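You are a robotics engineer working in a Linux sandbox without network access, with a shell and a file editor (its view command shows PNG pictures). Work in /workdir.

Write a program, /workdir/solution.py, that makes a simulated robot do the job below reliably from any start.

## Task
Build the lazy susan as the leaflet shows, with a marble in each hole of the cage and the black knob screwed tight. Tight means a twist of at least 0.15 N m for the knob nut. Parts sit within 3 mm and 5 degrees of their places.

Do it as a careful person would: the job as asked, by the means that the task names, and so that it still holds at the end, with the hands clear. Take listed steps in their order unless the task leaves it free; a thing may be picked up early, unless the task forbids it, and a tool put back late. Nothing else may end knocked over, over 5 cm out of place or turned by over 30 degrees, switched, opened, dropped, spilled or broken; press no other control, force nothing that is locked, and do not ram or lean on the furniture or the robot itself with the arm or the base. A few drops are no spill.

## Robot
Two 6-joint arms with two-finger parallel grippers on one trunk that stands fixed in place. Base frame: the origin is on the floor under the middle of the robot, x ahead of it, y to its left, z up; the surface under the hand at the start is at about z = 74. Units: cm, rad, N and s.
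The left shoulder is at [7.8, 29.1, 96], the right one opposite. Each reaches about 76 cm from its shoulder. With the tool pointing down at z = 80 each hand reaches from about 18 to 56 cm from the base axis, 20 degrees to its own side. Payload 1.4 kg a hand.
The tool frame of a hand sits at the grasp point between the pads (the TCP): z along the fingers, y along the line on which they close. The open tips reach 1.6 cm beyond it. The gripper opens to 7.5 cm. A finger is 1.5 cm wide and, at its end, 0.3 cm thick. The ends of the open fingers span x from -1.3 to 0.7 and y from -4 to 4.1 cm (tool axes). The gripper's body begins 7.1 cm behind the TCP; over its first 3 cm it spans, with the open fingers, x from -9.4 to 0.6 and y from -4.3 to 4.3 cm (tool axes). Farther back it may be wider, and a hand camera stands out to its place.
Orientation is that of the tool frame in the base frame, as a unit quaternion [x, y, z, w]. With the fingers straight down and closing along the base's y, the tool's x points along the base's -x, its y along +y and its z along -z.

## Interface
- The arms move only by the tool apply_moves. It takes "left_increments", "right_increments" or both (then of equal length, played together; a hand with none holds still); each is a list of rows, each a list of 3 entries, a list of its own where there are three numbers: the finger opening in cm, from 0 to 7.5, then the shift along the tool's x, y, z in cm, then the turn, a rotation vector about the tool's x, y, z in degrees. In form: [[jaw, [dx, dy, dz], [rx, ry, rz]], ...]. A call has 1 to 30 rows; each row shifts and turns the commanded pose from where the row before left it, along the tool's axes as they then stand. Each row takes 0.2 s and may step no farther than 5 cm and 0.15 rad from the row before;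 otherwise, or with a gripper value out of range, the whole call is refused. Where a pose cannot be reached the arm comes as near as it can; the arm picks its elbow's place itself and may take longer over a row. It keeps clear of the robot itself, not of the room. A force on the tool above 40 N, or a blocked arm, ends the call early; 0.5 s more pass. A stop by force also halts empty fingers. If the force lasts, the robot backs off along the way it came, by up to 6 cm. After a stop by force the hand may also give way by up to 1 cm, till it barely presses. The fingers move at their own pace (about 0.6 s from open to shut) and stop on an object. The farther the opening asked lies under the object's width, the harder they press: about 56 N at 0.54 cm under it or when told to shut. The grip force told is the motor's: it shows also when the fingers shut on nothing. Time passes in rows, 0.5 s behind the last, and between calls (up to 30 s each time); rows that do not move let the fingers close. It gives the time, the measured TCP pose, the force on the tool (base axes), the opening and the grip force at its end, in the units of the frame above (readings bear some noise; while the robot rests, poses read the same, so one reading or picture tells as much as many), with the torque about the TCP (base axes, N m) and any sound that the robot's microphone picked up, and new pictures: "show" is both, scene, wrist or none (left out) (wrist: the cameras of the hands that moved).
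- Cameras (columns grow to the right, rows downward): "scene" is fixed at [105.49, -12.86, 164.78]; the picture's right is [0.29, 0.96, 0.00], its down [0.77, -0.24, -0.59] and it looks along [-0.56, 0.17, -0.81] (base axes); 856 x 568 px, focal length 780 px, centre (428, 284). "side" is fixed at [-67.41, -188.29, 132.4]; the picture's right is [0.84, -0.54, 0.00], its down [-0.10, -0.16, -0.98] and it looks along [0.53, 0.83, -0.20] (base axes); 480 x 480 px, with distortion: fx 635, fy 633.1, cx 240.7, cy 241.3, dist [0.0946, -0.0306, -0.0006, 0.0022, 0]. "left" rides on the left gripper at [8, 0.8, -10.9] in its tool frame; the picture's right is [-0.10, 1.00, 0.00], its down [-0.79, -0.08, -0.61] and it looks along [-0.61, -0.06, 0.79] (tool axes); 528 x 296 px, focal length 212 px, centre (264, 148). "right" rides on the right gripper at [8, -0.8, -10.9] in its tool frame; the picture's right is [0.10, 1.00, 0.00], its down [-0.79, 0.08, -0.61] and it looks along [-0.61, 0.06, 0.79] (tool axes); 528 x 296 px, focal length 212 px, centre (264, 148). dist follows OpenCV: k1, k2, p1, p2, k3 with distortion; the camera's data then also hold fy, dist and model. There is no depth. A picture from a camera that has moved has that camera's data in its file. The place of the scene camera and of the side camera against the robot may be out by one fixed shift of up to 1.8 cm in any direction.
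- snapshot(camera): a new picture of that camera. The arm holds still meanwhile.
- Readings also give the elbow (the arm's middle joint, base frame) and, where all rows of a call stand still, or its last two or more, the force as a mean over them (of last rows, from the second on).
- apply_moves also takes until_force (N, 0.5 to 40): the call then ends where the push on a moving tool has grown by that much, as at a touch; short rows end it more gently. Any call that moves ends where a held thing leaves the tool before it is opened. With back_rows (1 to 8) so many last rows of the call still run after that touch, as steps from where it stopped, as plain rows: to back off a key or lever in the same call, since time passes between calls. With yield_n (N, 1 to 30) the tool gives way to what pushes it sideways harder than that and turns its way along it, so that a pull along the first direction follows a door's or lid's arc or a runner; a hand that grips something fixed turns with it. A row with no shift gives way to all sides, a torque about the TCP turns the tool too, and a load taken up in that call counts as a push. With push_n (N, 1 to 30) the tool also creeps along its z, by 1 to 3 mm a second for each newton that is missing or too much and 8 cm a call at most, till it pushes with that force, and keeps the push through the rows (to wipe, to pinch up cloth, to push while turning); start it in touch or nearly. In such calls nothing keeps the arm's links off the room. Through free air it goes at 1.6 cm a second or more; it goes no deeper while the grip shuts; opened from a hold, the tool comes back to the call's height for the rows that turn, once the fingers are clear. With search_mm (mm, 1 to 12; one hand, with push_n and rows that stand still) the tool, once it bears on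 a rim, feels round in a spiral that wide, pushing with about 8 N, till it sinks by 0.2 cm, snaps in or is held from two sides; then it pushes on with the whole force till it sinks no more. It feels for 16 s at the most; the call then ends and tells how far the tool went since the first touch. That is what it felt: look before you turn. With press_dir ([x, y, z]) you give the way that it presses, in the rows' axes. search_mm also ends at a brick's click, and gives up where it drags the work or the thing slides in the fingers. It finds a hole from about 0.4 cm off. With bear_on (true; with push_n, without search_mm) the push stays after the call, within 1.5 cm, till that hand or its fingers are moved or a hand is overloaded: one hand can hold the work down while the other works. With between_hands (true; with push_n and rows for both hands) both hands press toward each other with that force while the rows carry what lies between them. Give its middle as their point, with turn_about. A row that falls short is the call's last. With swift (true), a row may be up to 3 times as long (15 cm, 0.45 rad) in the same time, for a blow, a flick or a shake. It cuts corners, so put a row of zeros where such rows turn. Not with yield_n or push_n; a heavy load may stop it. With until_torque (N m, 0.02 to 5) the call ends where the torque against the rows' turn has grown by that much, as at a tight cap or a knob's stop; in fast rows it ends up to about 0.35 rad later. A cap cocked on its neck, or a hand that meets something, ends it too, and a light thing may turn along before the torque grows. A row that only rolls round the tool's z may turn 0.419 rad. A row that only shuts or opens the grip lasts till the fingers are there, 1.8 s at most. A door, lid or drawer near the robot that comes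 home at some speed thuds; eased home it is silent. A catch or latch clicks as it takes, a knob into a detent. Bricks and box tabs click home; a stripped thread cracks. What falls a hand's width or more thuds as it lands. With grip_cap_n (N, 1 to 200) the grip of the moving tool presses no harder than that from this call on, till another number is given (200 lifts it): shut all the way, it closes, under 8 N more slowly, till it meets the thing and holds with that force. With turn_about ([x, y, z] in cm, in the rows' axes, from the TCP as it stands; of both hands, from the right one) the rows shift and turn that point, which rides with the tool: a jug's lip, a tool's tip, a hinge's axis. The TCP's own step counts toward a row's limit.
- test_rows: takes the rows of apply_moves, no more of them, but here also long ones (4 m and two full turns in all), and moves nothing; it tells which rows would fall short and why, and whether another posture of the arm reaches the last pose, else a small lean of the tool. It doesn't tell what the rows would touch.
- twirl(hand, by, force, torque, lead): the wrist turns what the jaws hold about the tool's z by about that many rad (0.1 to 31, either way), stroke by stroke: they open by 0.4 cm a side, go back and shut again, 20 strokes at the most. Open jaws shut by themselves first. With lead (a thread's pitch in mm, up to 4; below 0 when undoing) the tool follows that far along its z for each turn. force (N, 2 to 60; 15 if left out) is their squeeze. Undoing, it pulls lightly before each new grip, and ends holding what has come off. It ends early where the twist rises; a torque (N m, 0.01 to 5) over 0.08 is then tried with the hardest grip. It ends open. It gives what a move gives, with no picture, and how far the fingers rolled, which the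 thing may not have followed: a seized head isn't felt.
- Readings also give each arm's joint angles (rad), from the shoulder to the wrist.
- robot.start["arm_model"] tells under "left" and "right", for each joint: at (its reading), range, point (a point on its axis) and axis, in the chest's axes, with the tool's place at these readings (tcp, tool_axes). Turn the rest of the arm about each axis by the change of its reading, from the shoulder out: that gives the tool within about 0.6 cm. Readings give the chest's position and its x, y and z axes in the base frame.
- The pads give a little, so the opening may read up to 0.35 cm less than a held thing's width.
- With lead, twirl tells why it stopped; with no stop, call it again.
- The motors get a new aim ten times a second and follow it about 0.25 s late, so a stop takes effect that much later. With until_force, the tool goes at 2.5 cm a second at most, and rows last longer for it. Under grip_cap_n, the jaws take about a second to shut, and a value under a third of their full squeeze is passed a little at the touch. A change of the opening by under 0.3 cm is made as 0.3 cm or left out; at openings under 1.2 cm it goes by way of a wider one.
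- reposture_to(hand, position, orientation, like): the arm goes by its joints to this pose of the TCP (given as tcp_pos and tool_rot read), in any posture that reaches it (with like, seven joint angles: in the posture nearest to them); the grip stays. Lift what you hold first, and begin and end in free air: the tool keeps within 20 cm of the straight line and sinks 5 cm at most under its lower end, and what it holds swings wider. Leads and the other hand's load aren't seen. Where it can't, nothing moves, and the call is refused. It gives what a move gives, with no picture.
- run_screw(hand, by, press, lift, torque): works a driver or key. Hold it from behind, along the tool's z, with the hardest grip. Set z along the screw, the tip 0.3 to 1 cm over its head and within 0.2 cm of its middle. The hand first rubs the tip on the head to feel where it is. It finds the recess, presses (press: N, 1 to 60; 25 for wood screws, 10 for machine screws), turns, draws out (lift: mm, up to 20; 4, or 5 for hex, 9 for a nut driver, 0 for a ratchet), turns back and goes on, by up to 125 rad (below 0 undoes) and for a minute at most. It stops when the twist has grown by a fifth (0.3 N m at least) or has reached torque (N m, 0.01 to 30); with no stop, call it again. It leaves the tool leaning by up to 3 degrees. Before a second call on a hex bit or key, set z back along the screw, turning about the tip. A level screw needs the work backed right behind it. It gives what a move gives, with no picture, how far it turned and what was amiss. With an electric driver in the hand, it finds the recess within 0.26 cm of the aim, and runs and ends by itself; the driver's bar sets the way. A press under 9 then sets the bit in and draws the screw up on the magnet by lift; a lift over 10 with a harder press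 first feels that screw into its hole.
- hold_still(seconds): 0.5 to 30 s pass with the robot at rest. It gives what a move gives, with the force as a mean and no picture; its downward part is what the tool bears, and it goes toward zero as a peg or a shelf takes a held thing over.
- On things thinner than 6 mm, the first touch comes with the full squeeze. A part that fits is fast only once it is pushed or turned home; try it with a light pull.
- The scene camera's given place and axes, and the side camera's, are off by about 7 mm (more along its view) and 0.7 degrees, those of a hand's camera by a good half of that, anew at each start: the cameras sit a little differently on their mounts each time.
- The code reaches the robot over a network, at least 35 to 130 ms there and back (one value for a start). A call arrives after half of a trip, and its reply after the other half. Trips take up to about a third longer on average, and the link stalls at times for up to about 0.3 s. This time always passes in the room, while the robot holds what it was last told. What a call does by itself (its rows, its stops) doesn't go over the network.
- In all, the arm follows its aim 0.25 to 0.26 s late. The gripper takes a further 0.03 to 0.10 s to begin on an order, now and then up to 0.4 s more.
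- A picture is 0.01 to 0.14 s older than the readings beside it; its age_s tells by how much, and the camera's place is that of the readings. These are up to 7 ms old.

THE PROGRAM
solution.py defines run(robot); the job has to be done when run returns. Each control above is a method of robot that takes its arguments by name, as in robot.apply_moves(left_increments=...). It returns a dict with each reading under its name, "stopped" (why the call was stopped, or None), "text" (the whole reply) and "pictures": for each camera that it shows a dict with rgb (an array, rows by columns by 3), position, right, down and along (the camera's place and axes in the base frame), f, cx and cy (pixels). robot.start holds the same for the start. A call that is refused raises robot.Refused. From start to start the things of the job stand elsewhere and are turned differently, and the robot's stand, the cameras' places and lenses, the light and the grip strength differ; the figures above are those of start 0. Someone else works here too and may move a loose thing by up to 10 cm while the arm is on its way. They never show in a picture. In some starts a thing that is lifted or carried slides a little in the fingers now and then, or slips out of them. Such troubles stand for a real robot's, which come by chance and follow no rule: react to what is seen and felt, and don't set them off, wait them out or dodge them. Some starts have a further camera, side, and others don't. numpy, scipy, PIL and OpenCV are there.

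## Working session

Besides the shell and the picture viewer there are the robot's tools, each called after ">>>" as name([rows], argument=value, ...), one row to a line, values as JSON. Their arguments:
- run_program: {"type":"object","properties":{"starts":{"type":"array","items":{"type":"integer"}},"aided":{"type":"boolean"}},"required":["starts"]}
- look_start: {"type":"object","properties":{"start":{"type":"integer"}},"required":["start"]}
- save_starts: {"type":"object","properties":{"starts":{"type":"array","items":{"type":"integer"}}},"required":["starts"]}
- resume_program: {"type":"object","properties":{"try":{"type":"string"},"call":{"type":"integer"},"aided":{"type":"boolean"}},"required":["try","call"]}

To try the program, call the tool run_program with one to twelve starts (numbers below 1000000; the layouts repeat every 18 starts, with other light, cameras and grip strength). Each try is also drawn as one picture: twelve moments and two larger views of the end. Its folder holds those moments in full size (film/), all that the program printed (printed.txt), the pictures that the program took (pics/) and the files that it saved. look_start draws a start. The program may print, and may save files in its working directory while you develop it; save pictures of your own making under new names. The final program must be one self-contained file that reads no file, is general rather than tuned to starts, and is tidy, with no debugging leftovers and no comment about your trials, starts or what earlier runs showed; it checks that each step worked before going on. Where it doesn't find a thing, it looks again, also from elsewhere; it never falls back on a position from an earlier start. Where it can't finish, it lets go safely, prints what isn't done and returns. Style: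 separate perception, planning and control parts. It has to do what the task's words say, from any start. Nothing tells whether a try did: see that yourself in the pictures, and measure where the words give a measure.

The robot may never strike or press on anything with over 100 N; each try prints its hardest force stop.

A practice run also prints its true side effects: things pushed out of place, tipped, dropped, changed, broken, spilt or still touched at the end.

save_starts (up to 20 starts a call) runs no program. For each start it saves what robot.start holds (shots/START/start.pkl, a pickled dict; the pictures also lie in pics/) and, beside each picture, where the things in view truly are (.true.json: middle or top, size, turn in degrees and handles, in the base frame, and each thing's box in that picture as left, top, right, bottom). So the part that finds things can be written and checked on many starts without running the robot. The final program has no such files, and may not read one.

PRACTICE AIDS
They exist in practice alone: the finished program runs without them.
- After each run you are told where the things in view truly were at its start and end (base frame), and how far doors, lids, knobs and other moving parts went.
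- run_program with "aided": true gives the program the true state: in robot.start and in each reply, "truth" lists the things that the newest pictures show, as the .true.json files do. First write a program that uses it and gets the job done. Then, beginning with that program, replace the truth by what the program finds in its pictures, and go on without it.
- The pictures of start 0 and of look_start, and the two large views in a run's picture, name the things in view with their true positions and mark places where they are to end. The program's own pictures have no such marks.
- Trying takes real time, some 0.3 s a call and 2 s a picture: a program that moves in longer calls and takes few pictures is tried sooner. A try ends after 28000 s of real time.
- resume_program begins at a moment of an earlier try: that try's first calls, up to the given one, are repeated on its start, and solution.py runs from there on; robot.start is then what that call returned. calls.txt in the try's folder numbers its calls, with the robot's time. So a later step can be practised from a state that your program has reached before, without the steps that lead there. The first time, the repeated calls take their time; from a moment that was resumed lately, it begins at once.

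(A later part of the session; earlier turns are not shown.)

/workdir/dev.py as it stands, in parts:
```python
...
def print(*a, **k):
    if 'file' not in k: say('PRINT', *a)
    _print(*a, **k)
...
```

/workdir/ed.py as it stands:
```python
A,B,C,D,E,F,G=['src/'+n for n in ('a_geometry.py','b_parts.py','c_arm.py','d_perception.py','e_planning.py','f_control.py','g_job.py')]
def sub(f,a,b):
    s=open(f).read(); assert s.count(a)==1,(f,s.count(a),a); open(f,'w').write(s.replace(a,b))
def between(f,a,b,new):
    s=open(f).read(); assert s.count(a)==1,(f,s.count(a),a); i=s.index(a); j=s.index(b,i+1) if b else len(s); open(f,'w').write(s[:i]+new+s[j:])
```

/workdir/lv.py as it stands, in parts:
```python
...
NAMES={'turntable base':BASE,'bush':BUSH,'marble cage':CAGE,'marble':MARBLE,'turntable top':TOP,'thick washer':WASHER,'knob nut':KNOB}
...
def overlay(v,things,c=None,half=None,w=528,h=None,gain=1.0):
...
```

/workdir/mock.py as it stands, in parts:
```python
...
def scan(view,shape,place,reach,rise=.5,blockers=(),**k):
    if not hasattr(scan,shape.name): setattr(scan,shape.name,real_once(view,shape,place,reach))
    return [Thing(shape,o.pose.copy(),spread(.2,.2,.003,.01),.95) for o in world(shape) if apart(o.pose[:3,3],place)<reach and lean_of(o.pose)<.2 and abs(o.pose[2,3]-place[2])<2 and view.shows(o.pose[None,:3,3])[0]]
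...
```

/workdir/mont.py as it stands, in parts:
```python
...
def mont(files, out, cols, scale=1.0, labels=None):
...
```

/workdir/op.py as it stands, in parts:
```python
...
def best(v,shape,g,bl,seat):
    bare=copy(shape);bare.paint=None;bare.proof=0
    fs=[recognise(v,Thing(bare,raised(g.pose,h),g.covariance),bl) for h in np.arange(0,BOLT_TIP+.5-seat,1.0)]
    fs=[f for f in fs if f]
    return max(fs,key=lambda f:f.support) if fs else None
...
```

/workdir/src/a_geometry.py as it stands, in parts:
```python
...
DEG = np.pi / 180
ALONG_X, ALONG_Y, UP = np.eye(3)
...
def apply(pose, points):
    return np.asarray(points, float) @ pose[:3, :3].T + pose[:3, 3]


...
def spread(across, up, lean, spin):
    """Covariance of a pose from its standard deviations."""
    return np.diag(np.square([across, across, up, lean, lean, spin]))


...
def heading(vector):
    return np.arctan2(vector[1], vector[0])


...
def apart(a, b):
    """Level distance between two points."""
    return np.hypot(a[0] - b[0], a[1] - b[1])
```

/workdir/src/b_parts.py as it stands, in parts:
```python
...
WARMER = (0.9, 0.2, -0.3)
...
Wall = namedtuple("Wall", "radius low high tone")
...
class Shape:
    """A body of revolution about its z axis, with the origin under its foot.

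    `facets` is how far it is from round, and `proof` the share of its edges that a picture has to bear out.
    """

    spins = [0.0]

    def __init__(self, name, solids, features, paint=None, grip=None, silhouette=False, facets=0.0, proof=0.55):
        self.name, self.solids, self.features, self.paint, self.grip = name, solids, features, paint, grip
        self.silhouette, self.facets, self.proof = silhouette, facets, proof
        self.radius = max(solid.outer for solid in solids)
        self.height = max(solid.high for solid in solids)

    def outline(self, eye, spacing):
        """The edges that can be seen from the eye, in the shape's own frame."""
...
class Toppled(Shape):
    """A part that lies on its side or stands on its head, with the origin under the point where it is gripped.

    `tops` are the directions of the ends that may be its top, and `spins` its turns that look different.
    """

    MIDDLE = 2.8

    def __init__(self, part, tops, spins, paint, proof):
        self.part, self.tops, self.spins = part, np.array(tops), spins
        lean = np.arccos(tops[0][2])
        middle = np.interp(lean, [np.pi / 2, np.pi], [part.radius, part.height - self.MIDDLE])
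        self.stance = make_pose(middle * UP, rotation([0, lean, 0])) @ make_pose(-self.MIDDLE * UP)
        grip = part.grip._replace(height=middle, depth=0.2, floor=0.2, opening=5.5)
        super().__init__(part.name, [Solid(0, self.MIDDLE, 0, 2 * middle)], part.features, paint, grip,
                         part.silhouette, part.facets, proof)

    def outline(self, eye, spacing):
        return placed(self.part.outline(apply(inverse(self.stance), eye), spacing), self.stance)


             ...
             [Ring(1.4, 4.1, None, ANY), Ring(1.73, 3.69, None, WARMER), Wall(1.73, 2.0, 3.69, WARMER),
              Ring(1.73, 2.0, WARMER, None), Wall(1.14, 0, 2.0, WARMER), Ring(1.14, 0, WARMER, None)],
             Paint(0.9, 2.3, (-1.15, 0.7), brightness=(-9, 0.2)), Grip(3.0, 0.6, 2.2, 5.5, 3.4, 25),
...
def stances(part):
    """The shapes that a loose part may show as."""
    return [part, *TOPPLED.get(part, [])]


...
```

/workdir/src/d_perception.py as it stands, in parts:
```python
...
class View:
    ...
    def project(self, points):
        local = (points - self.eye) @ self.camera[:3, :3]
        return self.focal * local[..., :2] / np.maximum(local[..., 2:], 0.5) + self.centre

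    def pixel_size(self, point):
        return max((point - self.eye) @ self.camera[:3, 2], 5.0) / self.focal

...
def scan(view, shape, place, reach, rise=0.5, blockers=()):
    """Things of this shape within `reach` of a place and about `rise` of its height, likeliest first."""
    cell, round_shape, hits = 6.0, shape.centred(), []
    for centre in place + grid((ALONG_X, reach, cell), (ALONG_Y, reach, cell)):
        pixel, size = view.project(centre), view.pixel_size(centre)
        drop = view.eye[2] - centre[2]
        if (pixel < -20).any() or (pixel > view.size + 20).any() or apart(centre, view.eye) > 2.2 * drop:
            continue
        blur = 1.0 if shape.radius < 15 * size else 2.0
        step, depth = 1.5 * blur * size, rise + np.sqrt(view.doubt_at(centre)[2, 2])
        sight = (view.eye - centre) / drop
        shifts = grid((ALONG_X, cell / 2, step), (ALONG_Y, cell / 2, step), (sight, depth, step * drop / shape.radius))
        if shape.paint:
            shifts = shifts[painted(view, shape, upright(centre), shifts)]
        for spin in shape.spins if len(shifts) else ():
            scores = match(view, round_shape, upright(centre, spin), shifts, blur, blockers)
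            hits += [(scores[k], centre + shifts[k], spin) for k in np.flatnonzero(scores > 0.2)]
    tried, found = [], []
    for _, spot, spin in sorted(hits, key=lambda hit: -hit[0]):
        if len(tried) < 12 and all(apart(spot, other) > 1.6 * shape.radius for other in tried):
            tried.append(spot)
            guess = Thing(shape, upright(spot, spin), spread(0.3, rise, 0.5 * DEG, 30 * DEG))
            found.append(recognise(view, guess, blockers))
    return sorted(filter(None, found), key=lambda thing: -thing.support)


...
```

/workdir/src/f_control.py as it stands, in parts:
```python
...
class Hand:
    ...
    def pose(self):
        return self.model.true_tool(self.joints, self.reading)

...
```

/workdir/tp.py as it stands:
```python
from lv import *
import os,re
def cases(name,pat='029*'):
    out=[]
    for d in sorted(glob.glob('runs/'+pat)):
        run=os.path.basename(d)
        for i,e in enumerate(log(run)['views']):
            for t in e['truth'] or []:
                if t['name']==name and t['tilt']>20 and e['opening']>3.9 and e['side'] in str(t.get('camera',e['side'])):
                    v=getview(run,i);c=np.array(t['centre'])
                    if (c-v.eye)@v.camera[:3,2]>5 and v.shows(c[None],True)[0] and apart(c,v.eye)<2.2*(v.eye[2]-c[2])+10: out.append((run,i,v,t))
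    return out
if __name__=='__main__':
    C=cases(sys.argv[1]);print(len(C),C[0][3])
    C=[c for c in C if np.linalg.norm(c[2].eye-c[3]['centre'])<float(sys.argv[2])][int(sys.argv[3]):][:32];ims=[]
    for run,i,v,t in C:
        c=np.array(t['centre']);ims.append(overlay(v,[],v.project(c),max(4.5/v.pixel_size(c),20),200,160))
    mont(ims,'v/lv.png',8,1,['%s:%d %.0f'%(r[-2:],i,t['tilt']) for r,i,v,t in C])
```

View /workdir/v/lv.png

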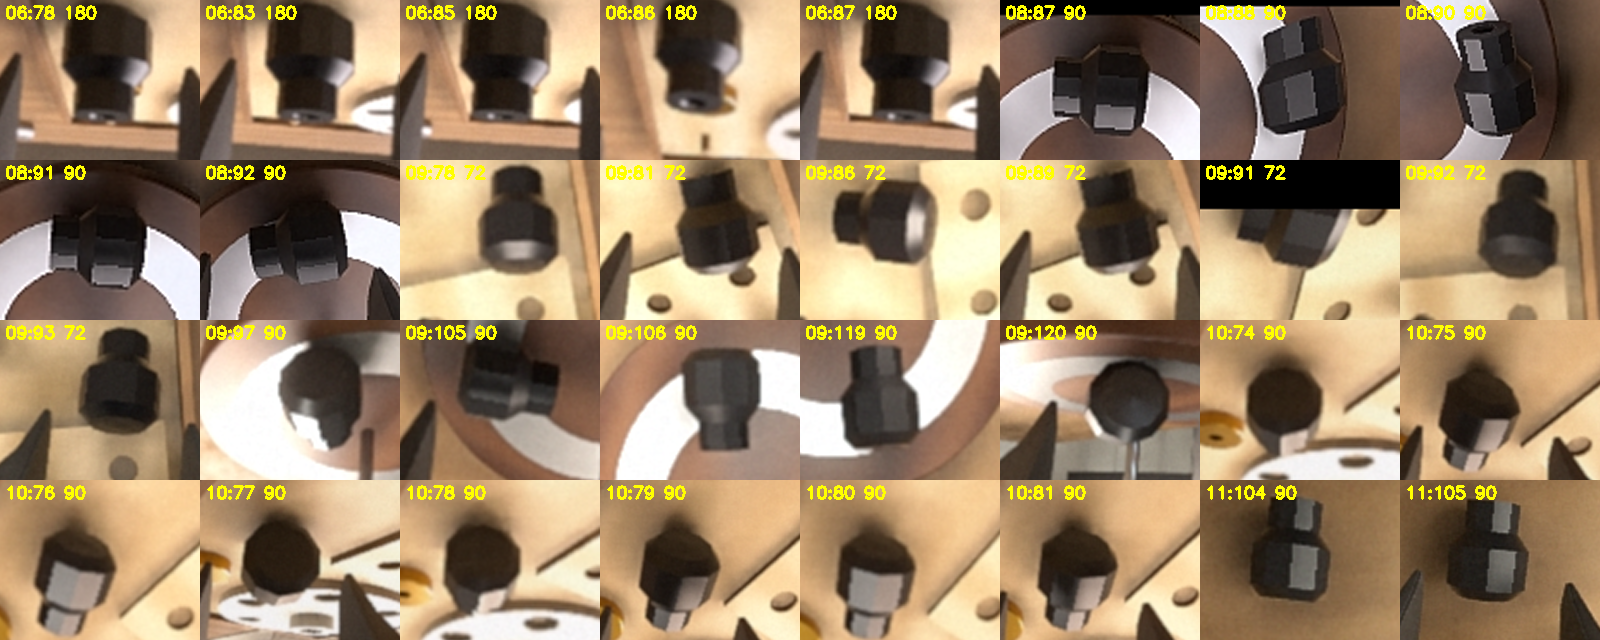

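```bash
cd /workdir && python - <<'E'
from ed import *
sub(B,"Wall(1.14, 0, 2.0, WARMER)","Wall(1.14, 0, 1.35, WARMER)")
sub(B,"    spins = [0.0]\n","    spins, wobble = [0.0], 0.5 * DEG\n")
sub(B,"    MIDDLE = 2.8\n","    MIDDLE, wobble = 2.8, 7 * DEG\n")
sub(D,"spread(0.3, rise, 0.5 * DEG, 30 * DEG))","spread(0.3, rise, shape.wobble, 30 * DEG))")
E
cat > te.py <<'E'
from tp import *
name=sys.argv[1];part=NAMES[name];C=[c for c in cases(name) if np.linalg.norm(c[2].eye-c[3]['centre'])<48 and (c[2].eye[2]-c[3]['centre'][2])>.55*np.linalg.norm(c[2].eye-c[3]['centre'])]
C=C[::max(1,len(C)//int(sys.argv[2]))]
if len(sys.argv)>3: exec(sys.argv[3])
ims=[];labs=[]
for run,i,v,t in C:
    c=np.array(t['centre']);z=c[2]-(2.05 if t['tilt']>150 else part.radius);out=[];best=None
    for k,S in enumerate(stances(part)):
        S=copy(S);S.proof=.3;P=S.paint;f=scan(v,S,np.r_[c[:2],z+.2],3)
        f=[x for x in f if apart(x.pose[:3,3],c)<3]
        out.append('%.2f'%f[0].support if f else ' -  ')
        if k==(2 if t['tilt']>150 else 1) and f: best=f[0]
    d=np.linalg.norm(v.eye-c)
    print(run[-2:],i,'d%.0f'%d,'tilt',t['tilt'],' '.join(out),'' if not best else '%s hd %.0f lean %.0f'%(apply(best.pose@best.shape.stance,part.height/2*UP)-c,(heading(best.pose[:3,0])/DEG-t['yaw'])%180-90,np.arcsin(best.pose[2,0])/DEG))
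    ims.append(overlay(v,[best] if best else [],v.project(c),max(4.5/v.pixel_size(c),18),200,160));labs.append('%s:%d'%(run[-2:],i))
mont(ims[:32],'v/lv.png',8,1,labs)
E
python te.py 'knob nut' 28
```

```text
06 74 d33 tilt 180 0.85 0.43  -   
07 71 d40 tilt 90 0.56 0.52  -   [-1.53 -0.32 -0.25] hd -27 lean 3
07 106 d40 tilt 90 0.59 0.56 0.52 [-1.59 -0.45 -0.14] hd -28 lean 3
08 90 d20 tilt 90 0.76 0.92 1.00 [ 0.88 -2.59  0.85] hd 1 lean -2
09 74 d41 tilt 72 0.56 0.95  -   [-1.01 -0.71  0.32] hd -23 lean -4
09 77 d41 tilt 72 0.60  -    -   
09 81 d19 tilt 72 0.60 0.89  -   [-1.11 -1.02  0.27] hd -7 lean 2
09 84 d34 tilt 72 0.74 0.81  -   [-0.96  0.36  0.03] hd 82 lean 1
09 88 d24 tilt 72 0.61 0.52 0.68 [-0.61 -0.6  -0.36] hd -64 lean -8
09 92 d23 tilt 72 0.68 0.99 1.00 [-0.96 -0.69 -0.2 ] hd -6 lean 21
09 97 d21 tilt 90 0.69 0.83  -   [-0.57 -2.42  0.69] hd -21 lean 5
09 104 d27 tilt 90 0.55 0.46 1.00 [-0.97 -0.8   0.62] hd 42 lean -4
09 109 d32 tilt 90 0.59 0.58 1.00 [-0.47 -1.34  0.61] hd 8 lean -5
09 113 d25 tilt 90 0.59 0.49 0.48 [-0.69 -0.7  -0.07] hd -16 lean 0
10 70 d45 tilt 90 0.54  -    -   
10 73 d48 tilt 90  -   0.95  -   [ 2.03  0.22 -0.09] hd -4 lean 3
10 79 d16 tilt 90  -   0.93 1.00 [ 1.7  -0.12  0.1 ] hd 1 lean 4
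11 78 d32 tilt 90 0.68 1.00  -   [-0.42 -0.34  0.42] hd -1 lean -3
11 105 d17 tilt 90 0.60 0.34  -   [ 0.34 -0.44  0.6 ] hd 45 lean -5
11 108 d23 tilt 90 0.75 0.60 1.00 [-0.37 -0.45 -0.88] hd 35 lean 10
11 122 d17 tilt 90 0.60 0.99 0.61 [-0.23  0.02  0.06] hd 1 lean -0
12 65 d24 tilt 90 0.74 0.70 1.00 [ 0.3  -0.    0.33] hd -1 lean -4
12 74 d39 tilt 90 0.67 1.00 0.31 [-0.59  0.09  0.22] hd -1 lean -2
12 78 d22 tilt 90 0.58 0.86 1.00 [-0.41 -0.17  0.33] hd -2 lean -3
12 85 d31 tilt 90 0.51 0.67 0.65 [-0.5  -1.07 -0.75] hd 30 lean 14
12 89 d25 tilt 90 0.63 0.61 1.00 [-0.8   0.11 -0.43] hd -28 lean 4
12 93 d25 tilt 90 0.78 0.76 0.79 [-1.   -0.33  0.36] hd -26 lean -3
12 98 d25 tilt 90 0.67 0.46 1.00 [-0.52  0.54  0.49] hd -36 lean -5
13 74 d32 tilt 90 0.70 0.53  -   [1.19 0.46 0.42] hd 0 lean -1
13 80 d22 tilt 90 0.74 0.65 1.00 [0.72 0.06 0.37] hd 0 lean -2
13 85 d26 tilt 90 0.73 0.62 0.50 [ 0.27 -0.96  0.48] hd 48 lean -4
13 91 d30 tilt 90 0.64 0.65 1.00 [-1.08 -0.62  0.32] hd 23 lean 1
13 96 d24 tilt 90 0.57 0.90 0.97 [-0.13 -0.26  0.31] hd -1 lean 5
15 65 d24 tilt 90 0.71 1.00 1.00 [ 0.43  0.7  -0.17] hd 1 lean 3
18 65 d36 tilt 90 0.70 0.98  -   [ 0.03 -0.51 -0.23] hd 2 lean 4
18 68 d27 tilt 90 0.81 0.63 0.79 [-1.57 -1.15  0.72] hd 87 lean 1
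18 74 d24 tilt 90 0.66 1.00 1.00 [ 0.05 -0.47 -0.17] hd -2 lean 6
```

View /workdir/v/lv.png

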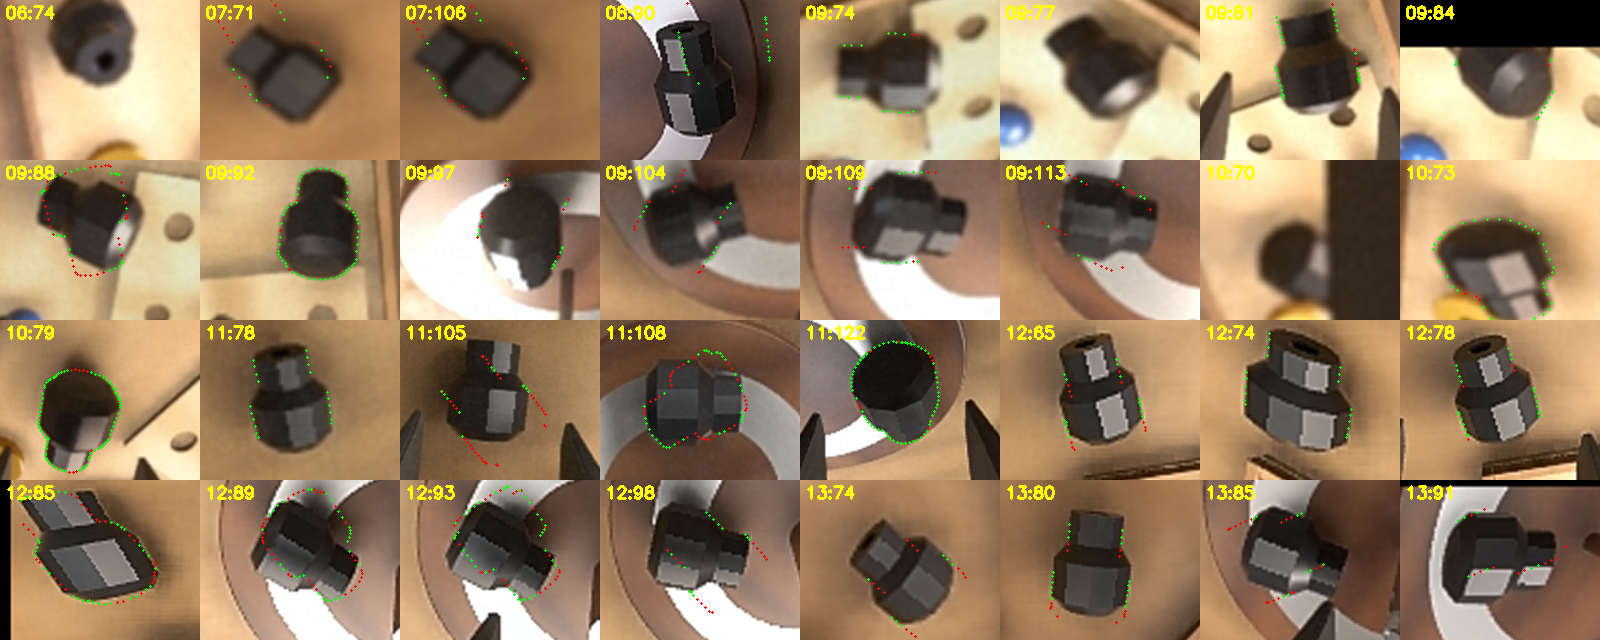

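```bash
cd /workdir && wc -l src/*.py && cat src/b_parts.py
```

```text
  110 src/a_geometry.py
  234 src/b_parts.py
  154 src/c_arm.py
  294 src/d_perception.py
  212 src/e_planning.py
  182 src/f_control.py
  640 src/g_job.py
 1826 total
# ---------------------------------------------------------------- part models

TABLE_Z = 74.0

# How the colour changes across an edge, outward from the part's axis (weights of log R, G, B).
ANY = (0.0, 0.0, 0.0)
BRIGHTER, DARKER = (0.4, 0.4, 0.2), (-0.4, -0.4, -0.2)
BLUER, REDDER = (-0.8, 0.0, 0.8), (0.8, 0.0, -0.8)
WHITER, WOODIER = (-0.5, 0.1, 0.8), (0.5, -0.1, -0.8)
WARMER = (0.9, 0.2, -0.3)

Solid = namedtuple("Solid", "inner outer low high")
# A ring's `near` tone holds on the half toward the eye; None stands for an edge too faint to use.
Ring = namedtuple("Ring", "radius z near far at", defaults=[(0, 0)])
Wall = namedtuple("Wall", "radius low high tone")
Ball = namedtuple("Ball", "radius z tone at", defaults=[(0, 0)])
# The colour on a circle about the axis, as ranges of what View.colours measures; glare may wash out a shiny one.
Paint = namedtuple("Paint", "radius z blueness yellowness brightness shiny", defaults=[(-9, 9)] * 3 + [False])
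# The point `height` up a part's axis goes `depth` beyond the TCP, and the tips stay above the height `floor`.
Grip = namedtuple("Grip", "height depth floor opening width force")
Outline = namedtuple("Outline", "points tangents outward tones groups")


def subset(outline, keep):
    return Outline(*(field[keep] for field in outline))


def placed(outline, pose):
    turn = pose[:3, :3].T
    return Outline(apply(pose, outline.points), outline.tangents @ turn, outline.outward @ turn, *outline[3:])


def hidden(points, eye, solids):
    """Which points the solids, all about the z axis, hide from the eye."""
    covered, ray = np.zeros(len(points), bool), eye - points
    climb = np.where(abs(ray[:, 2]) < 1e-6, 1e-6, ray[:, 2])
    nearest = -(points * ray)[:, :2].sum(1) / np.maximum((ray[:, :2] ** 2).sum(1), 1e-9)
    for solid in solids:
        ends = np.array([solid.low + 0.03 - points[:, 2], solid.high - 0.03 - points[:, 2]]) / climb
        enter, leave = np.maximum(ends.min(0), 0), np.minimum(ends.max(0), 1)
        along = np.array([enter, leave, np.clip(nearest, enter, np.maximum(enter, leave))])
        radii = np.linalg.norm(points[:, :2] + along[..., None] * ray[:, :2], axis=-1)
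        covered |= (leave > enter) & (radii[2] < solid.outer - 0.03) & (radii.max(0) > solid.inner + 0.03)
    return covered


def circle(first, second, radius, spacing):
    """Unit vectors outward from and along a circle, about `spacing` apart."""
    count = int(np.clip(2 * np.pi * radius / spacing, 10, 120))
    angles = (np.arange(count)[:, None] + 0.5) * 2 * np.pi / count
    return np.cos(angles) * first + np.sin(angles) * second, np.cos(angles) * second - np.sin(angles) * first


def trace(feature, eye, spacing):
    """Points, tangents, outward directions and tones of one feature as seen from the eye."""
    if isinstance(feature, Wall):
        toward, distance = unit(eye * [1, 1, 0]), max(np.hypot(*eye[:2]), 1.01 * feature.radius)
        ahead = feature.radius / distance
        length = (feature.high - feature.low) * distance / np.linalg.norm(eye)
        count = int(np.clip(length / spacing, 2, 30))
        sides = np.repeat([[-1.0], [1.0]], count, 0)
        outward = ahead * toward + sides * np.sqrt(1 - ahead ** 2) * np.cross(UP, toward)
        heights = np.tile(np.linspace(feature.low, feature.high, count + 2)[1:-1], 2)
        points = feature.radius * outward + heights[:, None] * UP
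        return points, np.tile(UP, (2 * count, 1)), outward, np.tile(feature.tone, (2 * count, 1))
    centre = np.r_[feature.at, feature.z]
    toward = unit(eye - centre)
    side = unit(np.cross(UP, toward + 1e-6))
    if isinstance(feature, Ball):
        outward, tangents = circle(side, np.cross(toward, side), feature.radius, spacing)
        ahead = feature.radius / np.linalg.norm(eye - centre)
        points = centre + feature.radius * (ahead * toward + np.sqrt(1 - ahead ** 2) * outward)
        return points, tangents, outward, np.tile(feature.tone, (len(points), 1))
    outward, tangents = circle(side, np.cross(UP, side), feature.radius, spacing)
    points = centre + feature.radius * outward
    near = (outward * (eye - points)).sum(1) > 0
    keep = np.where(near, feature.near is not None, feature.far is not None)
    tones = np.where(near[:, None], feature.near or ANY, feature.far or ANY)
    return points[keep], tangents[keep], outward[keep], tones[keep]


class Shape:
    """A body of revolution about its z axis, with the origin under its foot.

    `facets` is how far it is from round, and `proof` the share of its edges that a picture has to bear out.
    """

    spins, wobble = [0.0], 0.5 * DEG

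    def __init__(self, name, solids, features, paint=None, grip=None, silhouette=False, facets=0.0, proof=0.55):
        self.name, self.solids, self.features, self.paint, self.grip = name, solids, features, paint, grip
        self.silhouette, self.facets, self.proof = silhouette, facets, proof
        self.radius = max(solid.outer for solid in solids)
        self.height = max(solid.high for solid in solids)

    def outline(self, eye, spacing):
        """The edges that can be seen from the eye, in the shape's own frame."""
        traces = [trace(feature, eye, spacing) for feature in self.features]
        groups = np.repeat(np.arange(len(traces)), [len(t[0]) for t in traces])
        outline = Outline(*(np.concatenate(field) for field in zip(*traces)), groups)
        covered = hidden(outline.points, eye, self.solids)
        if self.silhouette:
            covered |= hidden(outline.points, 2 * outline.points - eye, self.solids)
        return subset(outline, ~covered)

    def centred(self):
        """The shape with only those features that don't depend on its turn about the axis."""
        shape = copy(self)
        shape.features = [feature for feature in self.features if not any(getattr(feature, "at", ()))]
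        return shape


class Toppled(Shape):
    """A part that lies on its side or stands on its head, with the origin under the point where it is gripped.

    `tops` are the directions of the ends that may be its top, and `spins` its turns that look different.
    """

    MIDDLE, wobble = 2.8, 7 * DEG

    def __init__(self, part, tops, spins, paint, proof):
        self.part, self.tops, self.spins = part, np.array(tops), spins
        lean = np.arccos(tops[0][2])
        middle = np.interp(lean, [np.pi / 2, np.pi], [part.radius, part.height - self.MIDDLE])
        self.stance = make_pose(middle * UP, rotation([0, lean, 0])) @ make_pose(-self.MIDDLE * UP)
        grip = part.grip._replace(height=middle, depth=0.2, floor=0.2, opening=5.5)
        super().__init__(part.name, [Solid(0, self.MIDDLE, 0, 2 * middle)], part.features, paint, grip,
                         part.silhouette, part.facets, proof)

    def outline(self, eye, spacing):
        return placed(self.part.outline(apply(inverse(self.stance), eye), spacing), self.stance)


def lifted(items, rise):
    """Solids or features, set higher by `rise`."""
    return [item._replace(**{key: getattr(item, key) + rise for key in ("z", "low", "high") if key in item._fields})
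            for item in items]


HOLES = [(6.2 * np.cos(k * np.pi / 3), 6.2 * np.sin(k * np.pi / 3)) for k in range(6)]
BOLT_TIP = 9.6

BASE = Shape("base", [Solid(0, 9.5, 0, 2.0), Solid(0, 0.4, 2.0, BOLT_TIP)],
             [Ring(5.0, 2.0, WHITER, WHITER), Ring(7.4, 2.0, WOODIER, WOODIER), Ring(9.5, 2.0, None, ANY),
              Ring(9.5, 0, BRIGHTER, None)],
             Paint(6.2, 2.0, (-1.25, 0.7)), Grip(6.0, 0.0, 2.0, 4.0, 0.75, 200))
BUSH = Shape("bush", [Solid(0.45, 1.0, 0, 5.5)],
             [Ring(0.45, 5.5, BRIGHTER, BRIGHTER), Ring(1.0, 5.5, WOODIER, WOODIER), Wall(1.0, 0, 5.5, ANY),
              Ring(1.0, 0, ANY, None)],
             Paint(0.72, 5.5, (-1.5, 0.7), brightness=(-1.5, 9)), Grip(4.2, 0.0, 0.0, 4.0, 1.9, 200), proof=0.62)
CAGE = Shape("cage", [Solid(1.04, 8.1, 0, 0.71), Solid(1.04, 1.9, 0.71, 2.0)],
             [Ring(8.11, 0.71, DARKER, WOODIER), Ring(1.04, 2.0, BRIGHTER, BRIGHTER)]
             + [Ring(1.17, 0.71, BRIGHTER, BRIGHTER, hole) for hole in HOLES],
             Paint(4.2, 0.71, (-1.15, 0.7)), Grip(1.55, 1.0, 0.78, 6.0, 3.7, 200))
MARBLE = Shape("marble", [Solid(0, 0.7, 0.4, 1.8), Solid(0, 1.0, 0.8, 1.4)], [Ball(1.05, 1.1, REDDER)],
               Paint(0.55, 1.1, (0.3, 9)), Grip(1.1, 0.85, 0.2, 3.6, 2.1, 15))
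TOP = Shape("top", [Solid(1.05, 11.1, 0, 1.2), Solid(10.7, 11.1, 1.2, 2.3), Solid(1.05, 2.19, 1.2, 2.97)],
            [Ring(11.15, 2.1, DARKER, None), Ring(11.36, 2.07, None, ANY), Ring(10.74, 2.3, None, BRIGHTER),
             Ring(10.43, 1.22, None, DARKER), Ring(2.2, 2.97, DARKER, None), Ring(2.2, 1.3, BRIGHTER, None),
             Ring(1.05, 3.2, BRIGHTER, BRIGHTER)],
            Paint(6.2, 1.2, (-3.0, -0.5)), Grip(2.3, 1.0, 1.3, 6.5, 4.3, 200))
WASHER = Shape("washer", [Solid(0.45, 1.6, 0, 0.9)],
               [Ring(1.585, 0.9, ANY, ANY), Ring(1.585, 0, BLUER, None), Ring(0.45, 0.9, BRIGHTER, BRIGHTER)],
               Paint(1.05, 0.9, yellowness=(0.7, 9), shiny=True), Grip(0.55, 1.25, 0.07, 5.0, 3.1, 200), proof=0.7)
KNOB = Shape("knob", [Solid(0, 1.14, 0, 2.0), Solid(0, 1.73, 2.0, 3.69), Solid(0, 1.4, 3.69, 4.1)],
             [Ring(1.4, 4.1, None, ANY), Ring(1.73, 3.69, None, WARMER), Wall(1.73, 2.0, 3.69, WARMER),
              Ring(1.73, 2.0, WARMER, None), Wall(1.14, 0, 1.35, WARMER), Ring(1.14, 0, WARMER, None)],
             Paint(0.9, 2.3, (-1.15, 0.7), brightness=(-9, 0.2)), Grip(3.0, 0.6, 2.2, 5.5, 3.4, 25),
             silhouette=True, facets=0.04, proof=0.6)

# On its side the bush mirrors the ceiling and not the wood, and either end may face the eye.
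BUSH_ON_SIDE = Shape("bush", BUSH.solids,
                     [Wall(1.0, 0, 5.5, WOODIER), Ring(1.0, 0, ANY, ANY), Ring(1.0, 5.5, ANY, ANY),
                      Ring(0.45, 0, BRIGHTER, BRIGHTER), Ring(0.45, 5.5, BRIGHTER, BRIGHTER)], grip=BUSH.grip)
TOPPLED = {BUSH: [Toppled(BUSH_ON_SIDE, [ALONG_X, -ALONG_X], np.arange(0, 180, 15) * DEG,
                          Paint(0.4, 1.3, (-0.5, 0.7)), 0.7)],
           KNOB: [Toppled(KNOB, [ALONG_X], np.arange(0, 360, 30) * DEG, KNOB.paint._replace(z=1.7), 0.7),
                  Toppled(KNOB, [-UP], [0.0], KNOB.paint._replace(z=1.3), 0.7)]}

# How high each part's foot lies over the table when it sits in its place.
SEATS = {BUSH: 2.0, CAGE: 2.08, MARBLE: 2.0, TOP: 4.2, WASHER: 7.45, KNOB: 8.35}


def stances(part):
    """The shapes that a loose part may show as."""
    return [part, *TOPPLED.get(part, [])]


def assembly(parts, filled=()):
    """The base with these parts on it and marbles in these holes, with the edges that then show."""
    solids = BASE.solids + [solid for part in parts for solid in lifted(part.solids, SEATS[part])]
    if TOP in parts:
        features = lifted(TOP.features[:-1], SEATS[TOP])
        features += lifted(WASHER.features[:2], SEATS[WASHER]) if WASHER in parts else []
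    elif CAGE in parts:
        empty = [feature for feature in CAGE.features[2:] if feature.at not in filled]
        marbles = [MARBLE.features[0]._replace(at=hole) for hole in filled]
        features = BASE.features[2:] + lifted(CAGE.features[:1] + empty, SEATS[CAGE]) + lifted(marbles, SEATS[MARBLE])
    else:
        features = BASE.features
    clear = 0.2 + max([7.5] + [SEATS[part] + part.height for part in parts])
    return Shape("stack", solids, features, grip=BASE.grip._replace(height=clear + 0.6, depth=1.0, floor=clear))


# A finger's corners in the tool frame, with y counted outward from its pad.
FINGER = np.array([[-4.61, 0, -4.43], [-1.18, 0, 0.7], [-0.27, 0, 1.52], [0.46, 0, 1.58], [0.65, 0.24, 1.44],
                   [0.66, 0.5, -0.04], [0.69, 0.72, -1.35], [0.71, 1.83, -4.03], [0.7, 3.6, -6.0],
                   [-4.6, 3.6, -7.0], [-4.6, 0, -7.0], [0.7, 0, -7.0]])


class Fingers:
    """The outline of a hand's own two fingers in its camera, in the tool frame."""

    # Two corners, the direction away from the finger, and how many points lie between.
    EDGES = [(0, 1, (-1, 0, 0.6), 14), (1, 2, (-1, 0, 0.8), 3), (3, 4, (0, 0, 1), 3), (4, 5, (0, 1, 0), 8),
             (5, 6, (0, 1, 0), 8), (6, 7, (0, 1, 0), 10)]
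    radius, height, facets, silhouette = 0, 0, 0, False

    def __init__(self, opening):
        self.corners = [(FINGER + [0, opening / 2, 0]) * [1, side, 1] for side in (-1, 1)]

    def outline(self, eye, spacing):
        rows = [(corners[a] + (k + 0.5) / count * (corners[b] - corners[a]), unit(corners[b] - corners[a]),
                 np.multiply(away, [1, side, 1]), BRIGHTER, 0)
                for side, corners in zip((-1, 1), self.corners)
                for a, b, away, count in self.EDGES for k in range(count)]
        return Outline(*(np.array(field) for field in zip(*rows)))

    def hulls(self):
        """Sets of corners whose convex hulls cover the fingers, and one for the rack behind them."""
        fingers = [corners[piece] for corners in self.corners for piece in (np.r_[0:8], np.r_[0, 7:12])]
        return fingers, np.array([[x, y, -6.5] for x in (-9.4, 0.6) for y in (-4.8, 4.8)])
```

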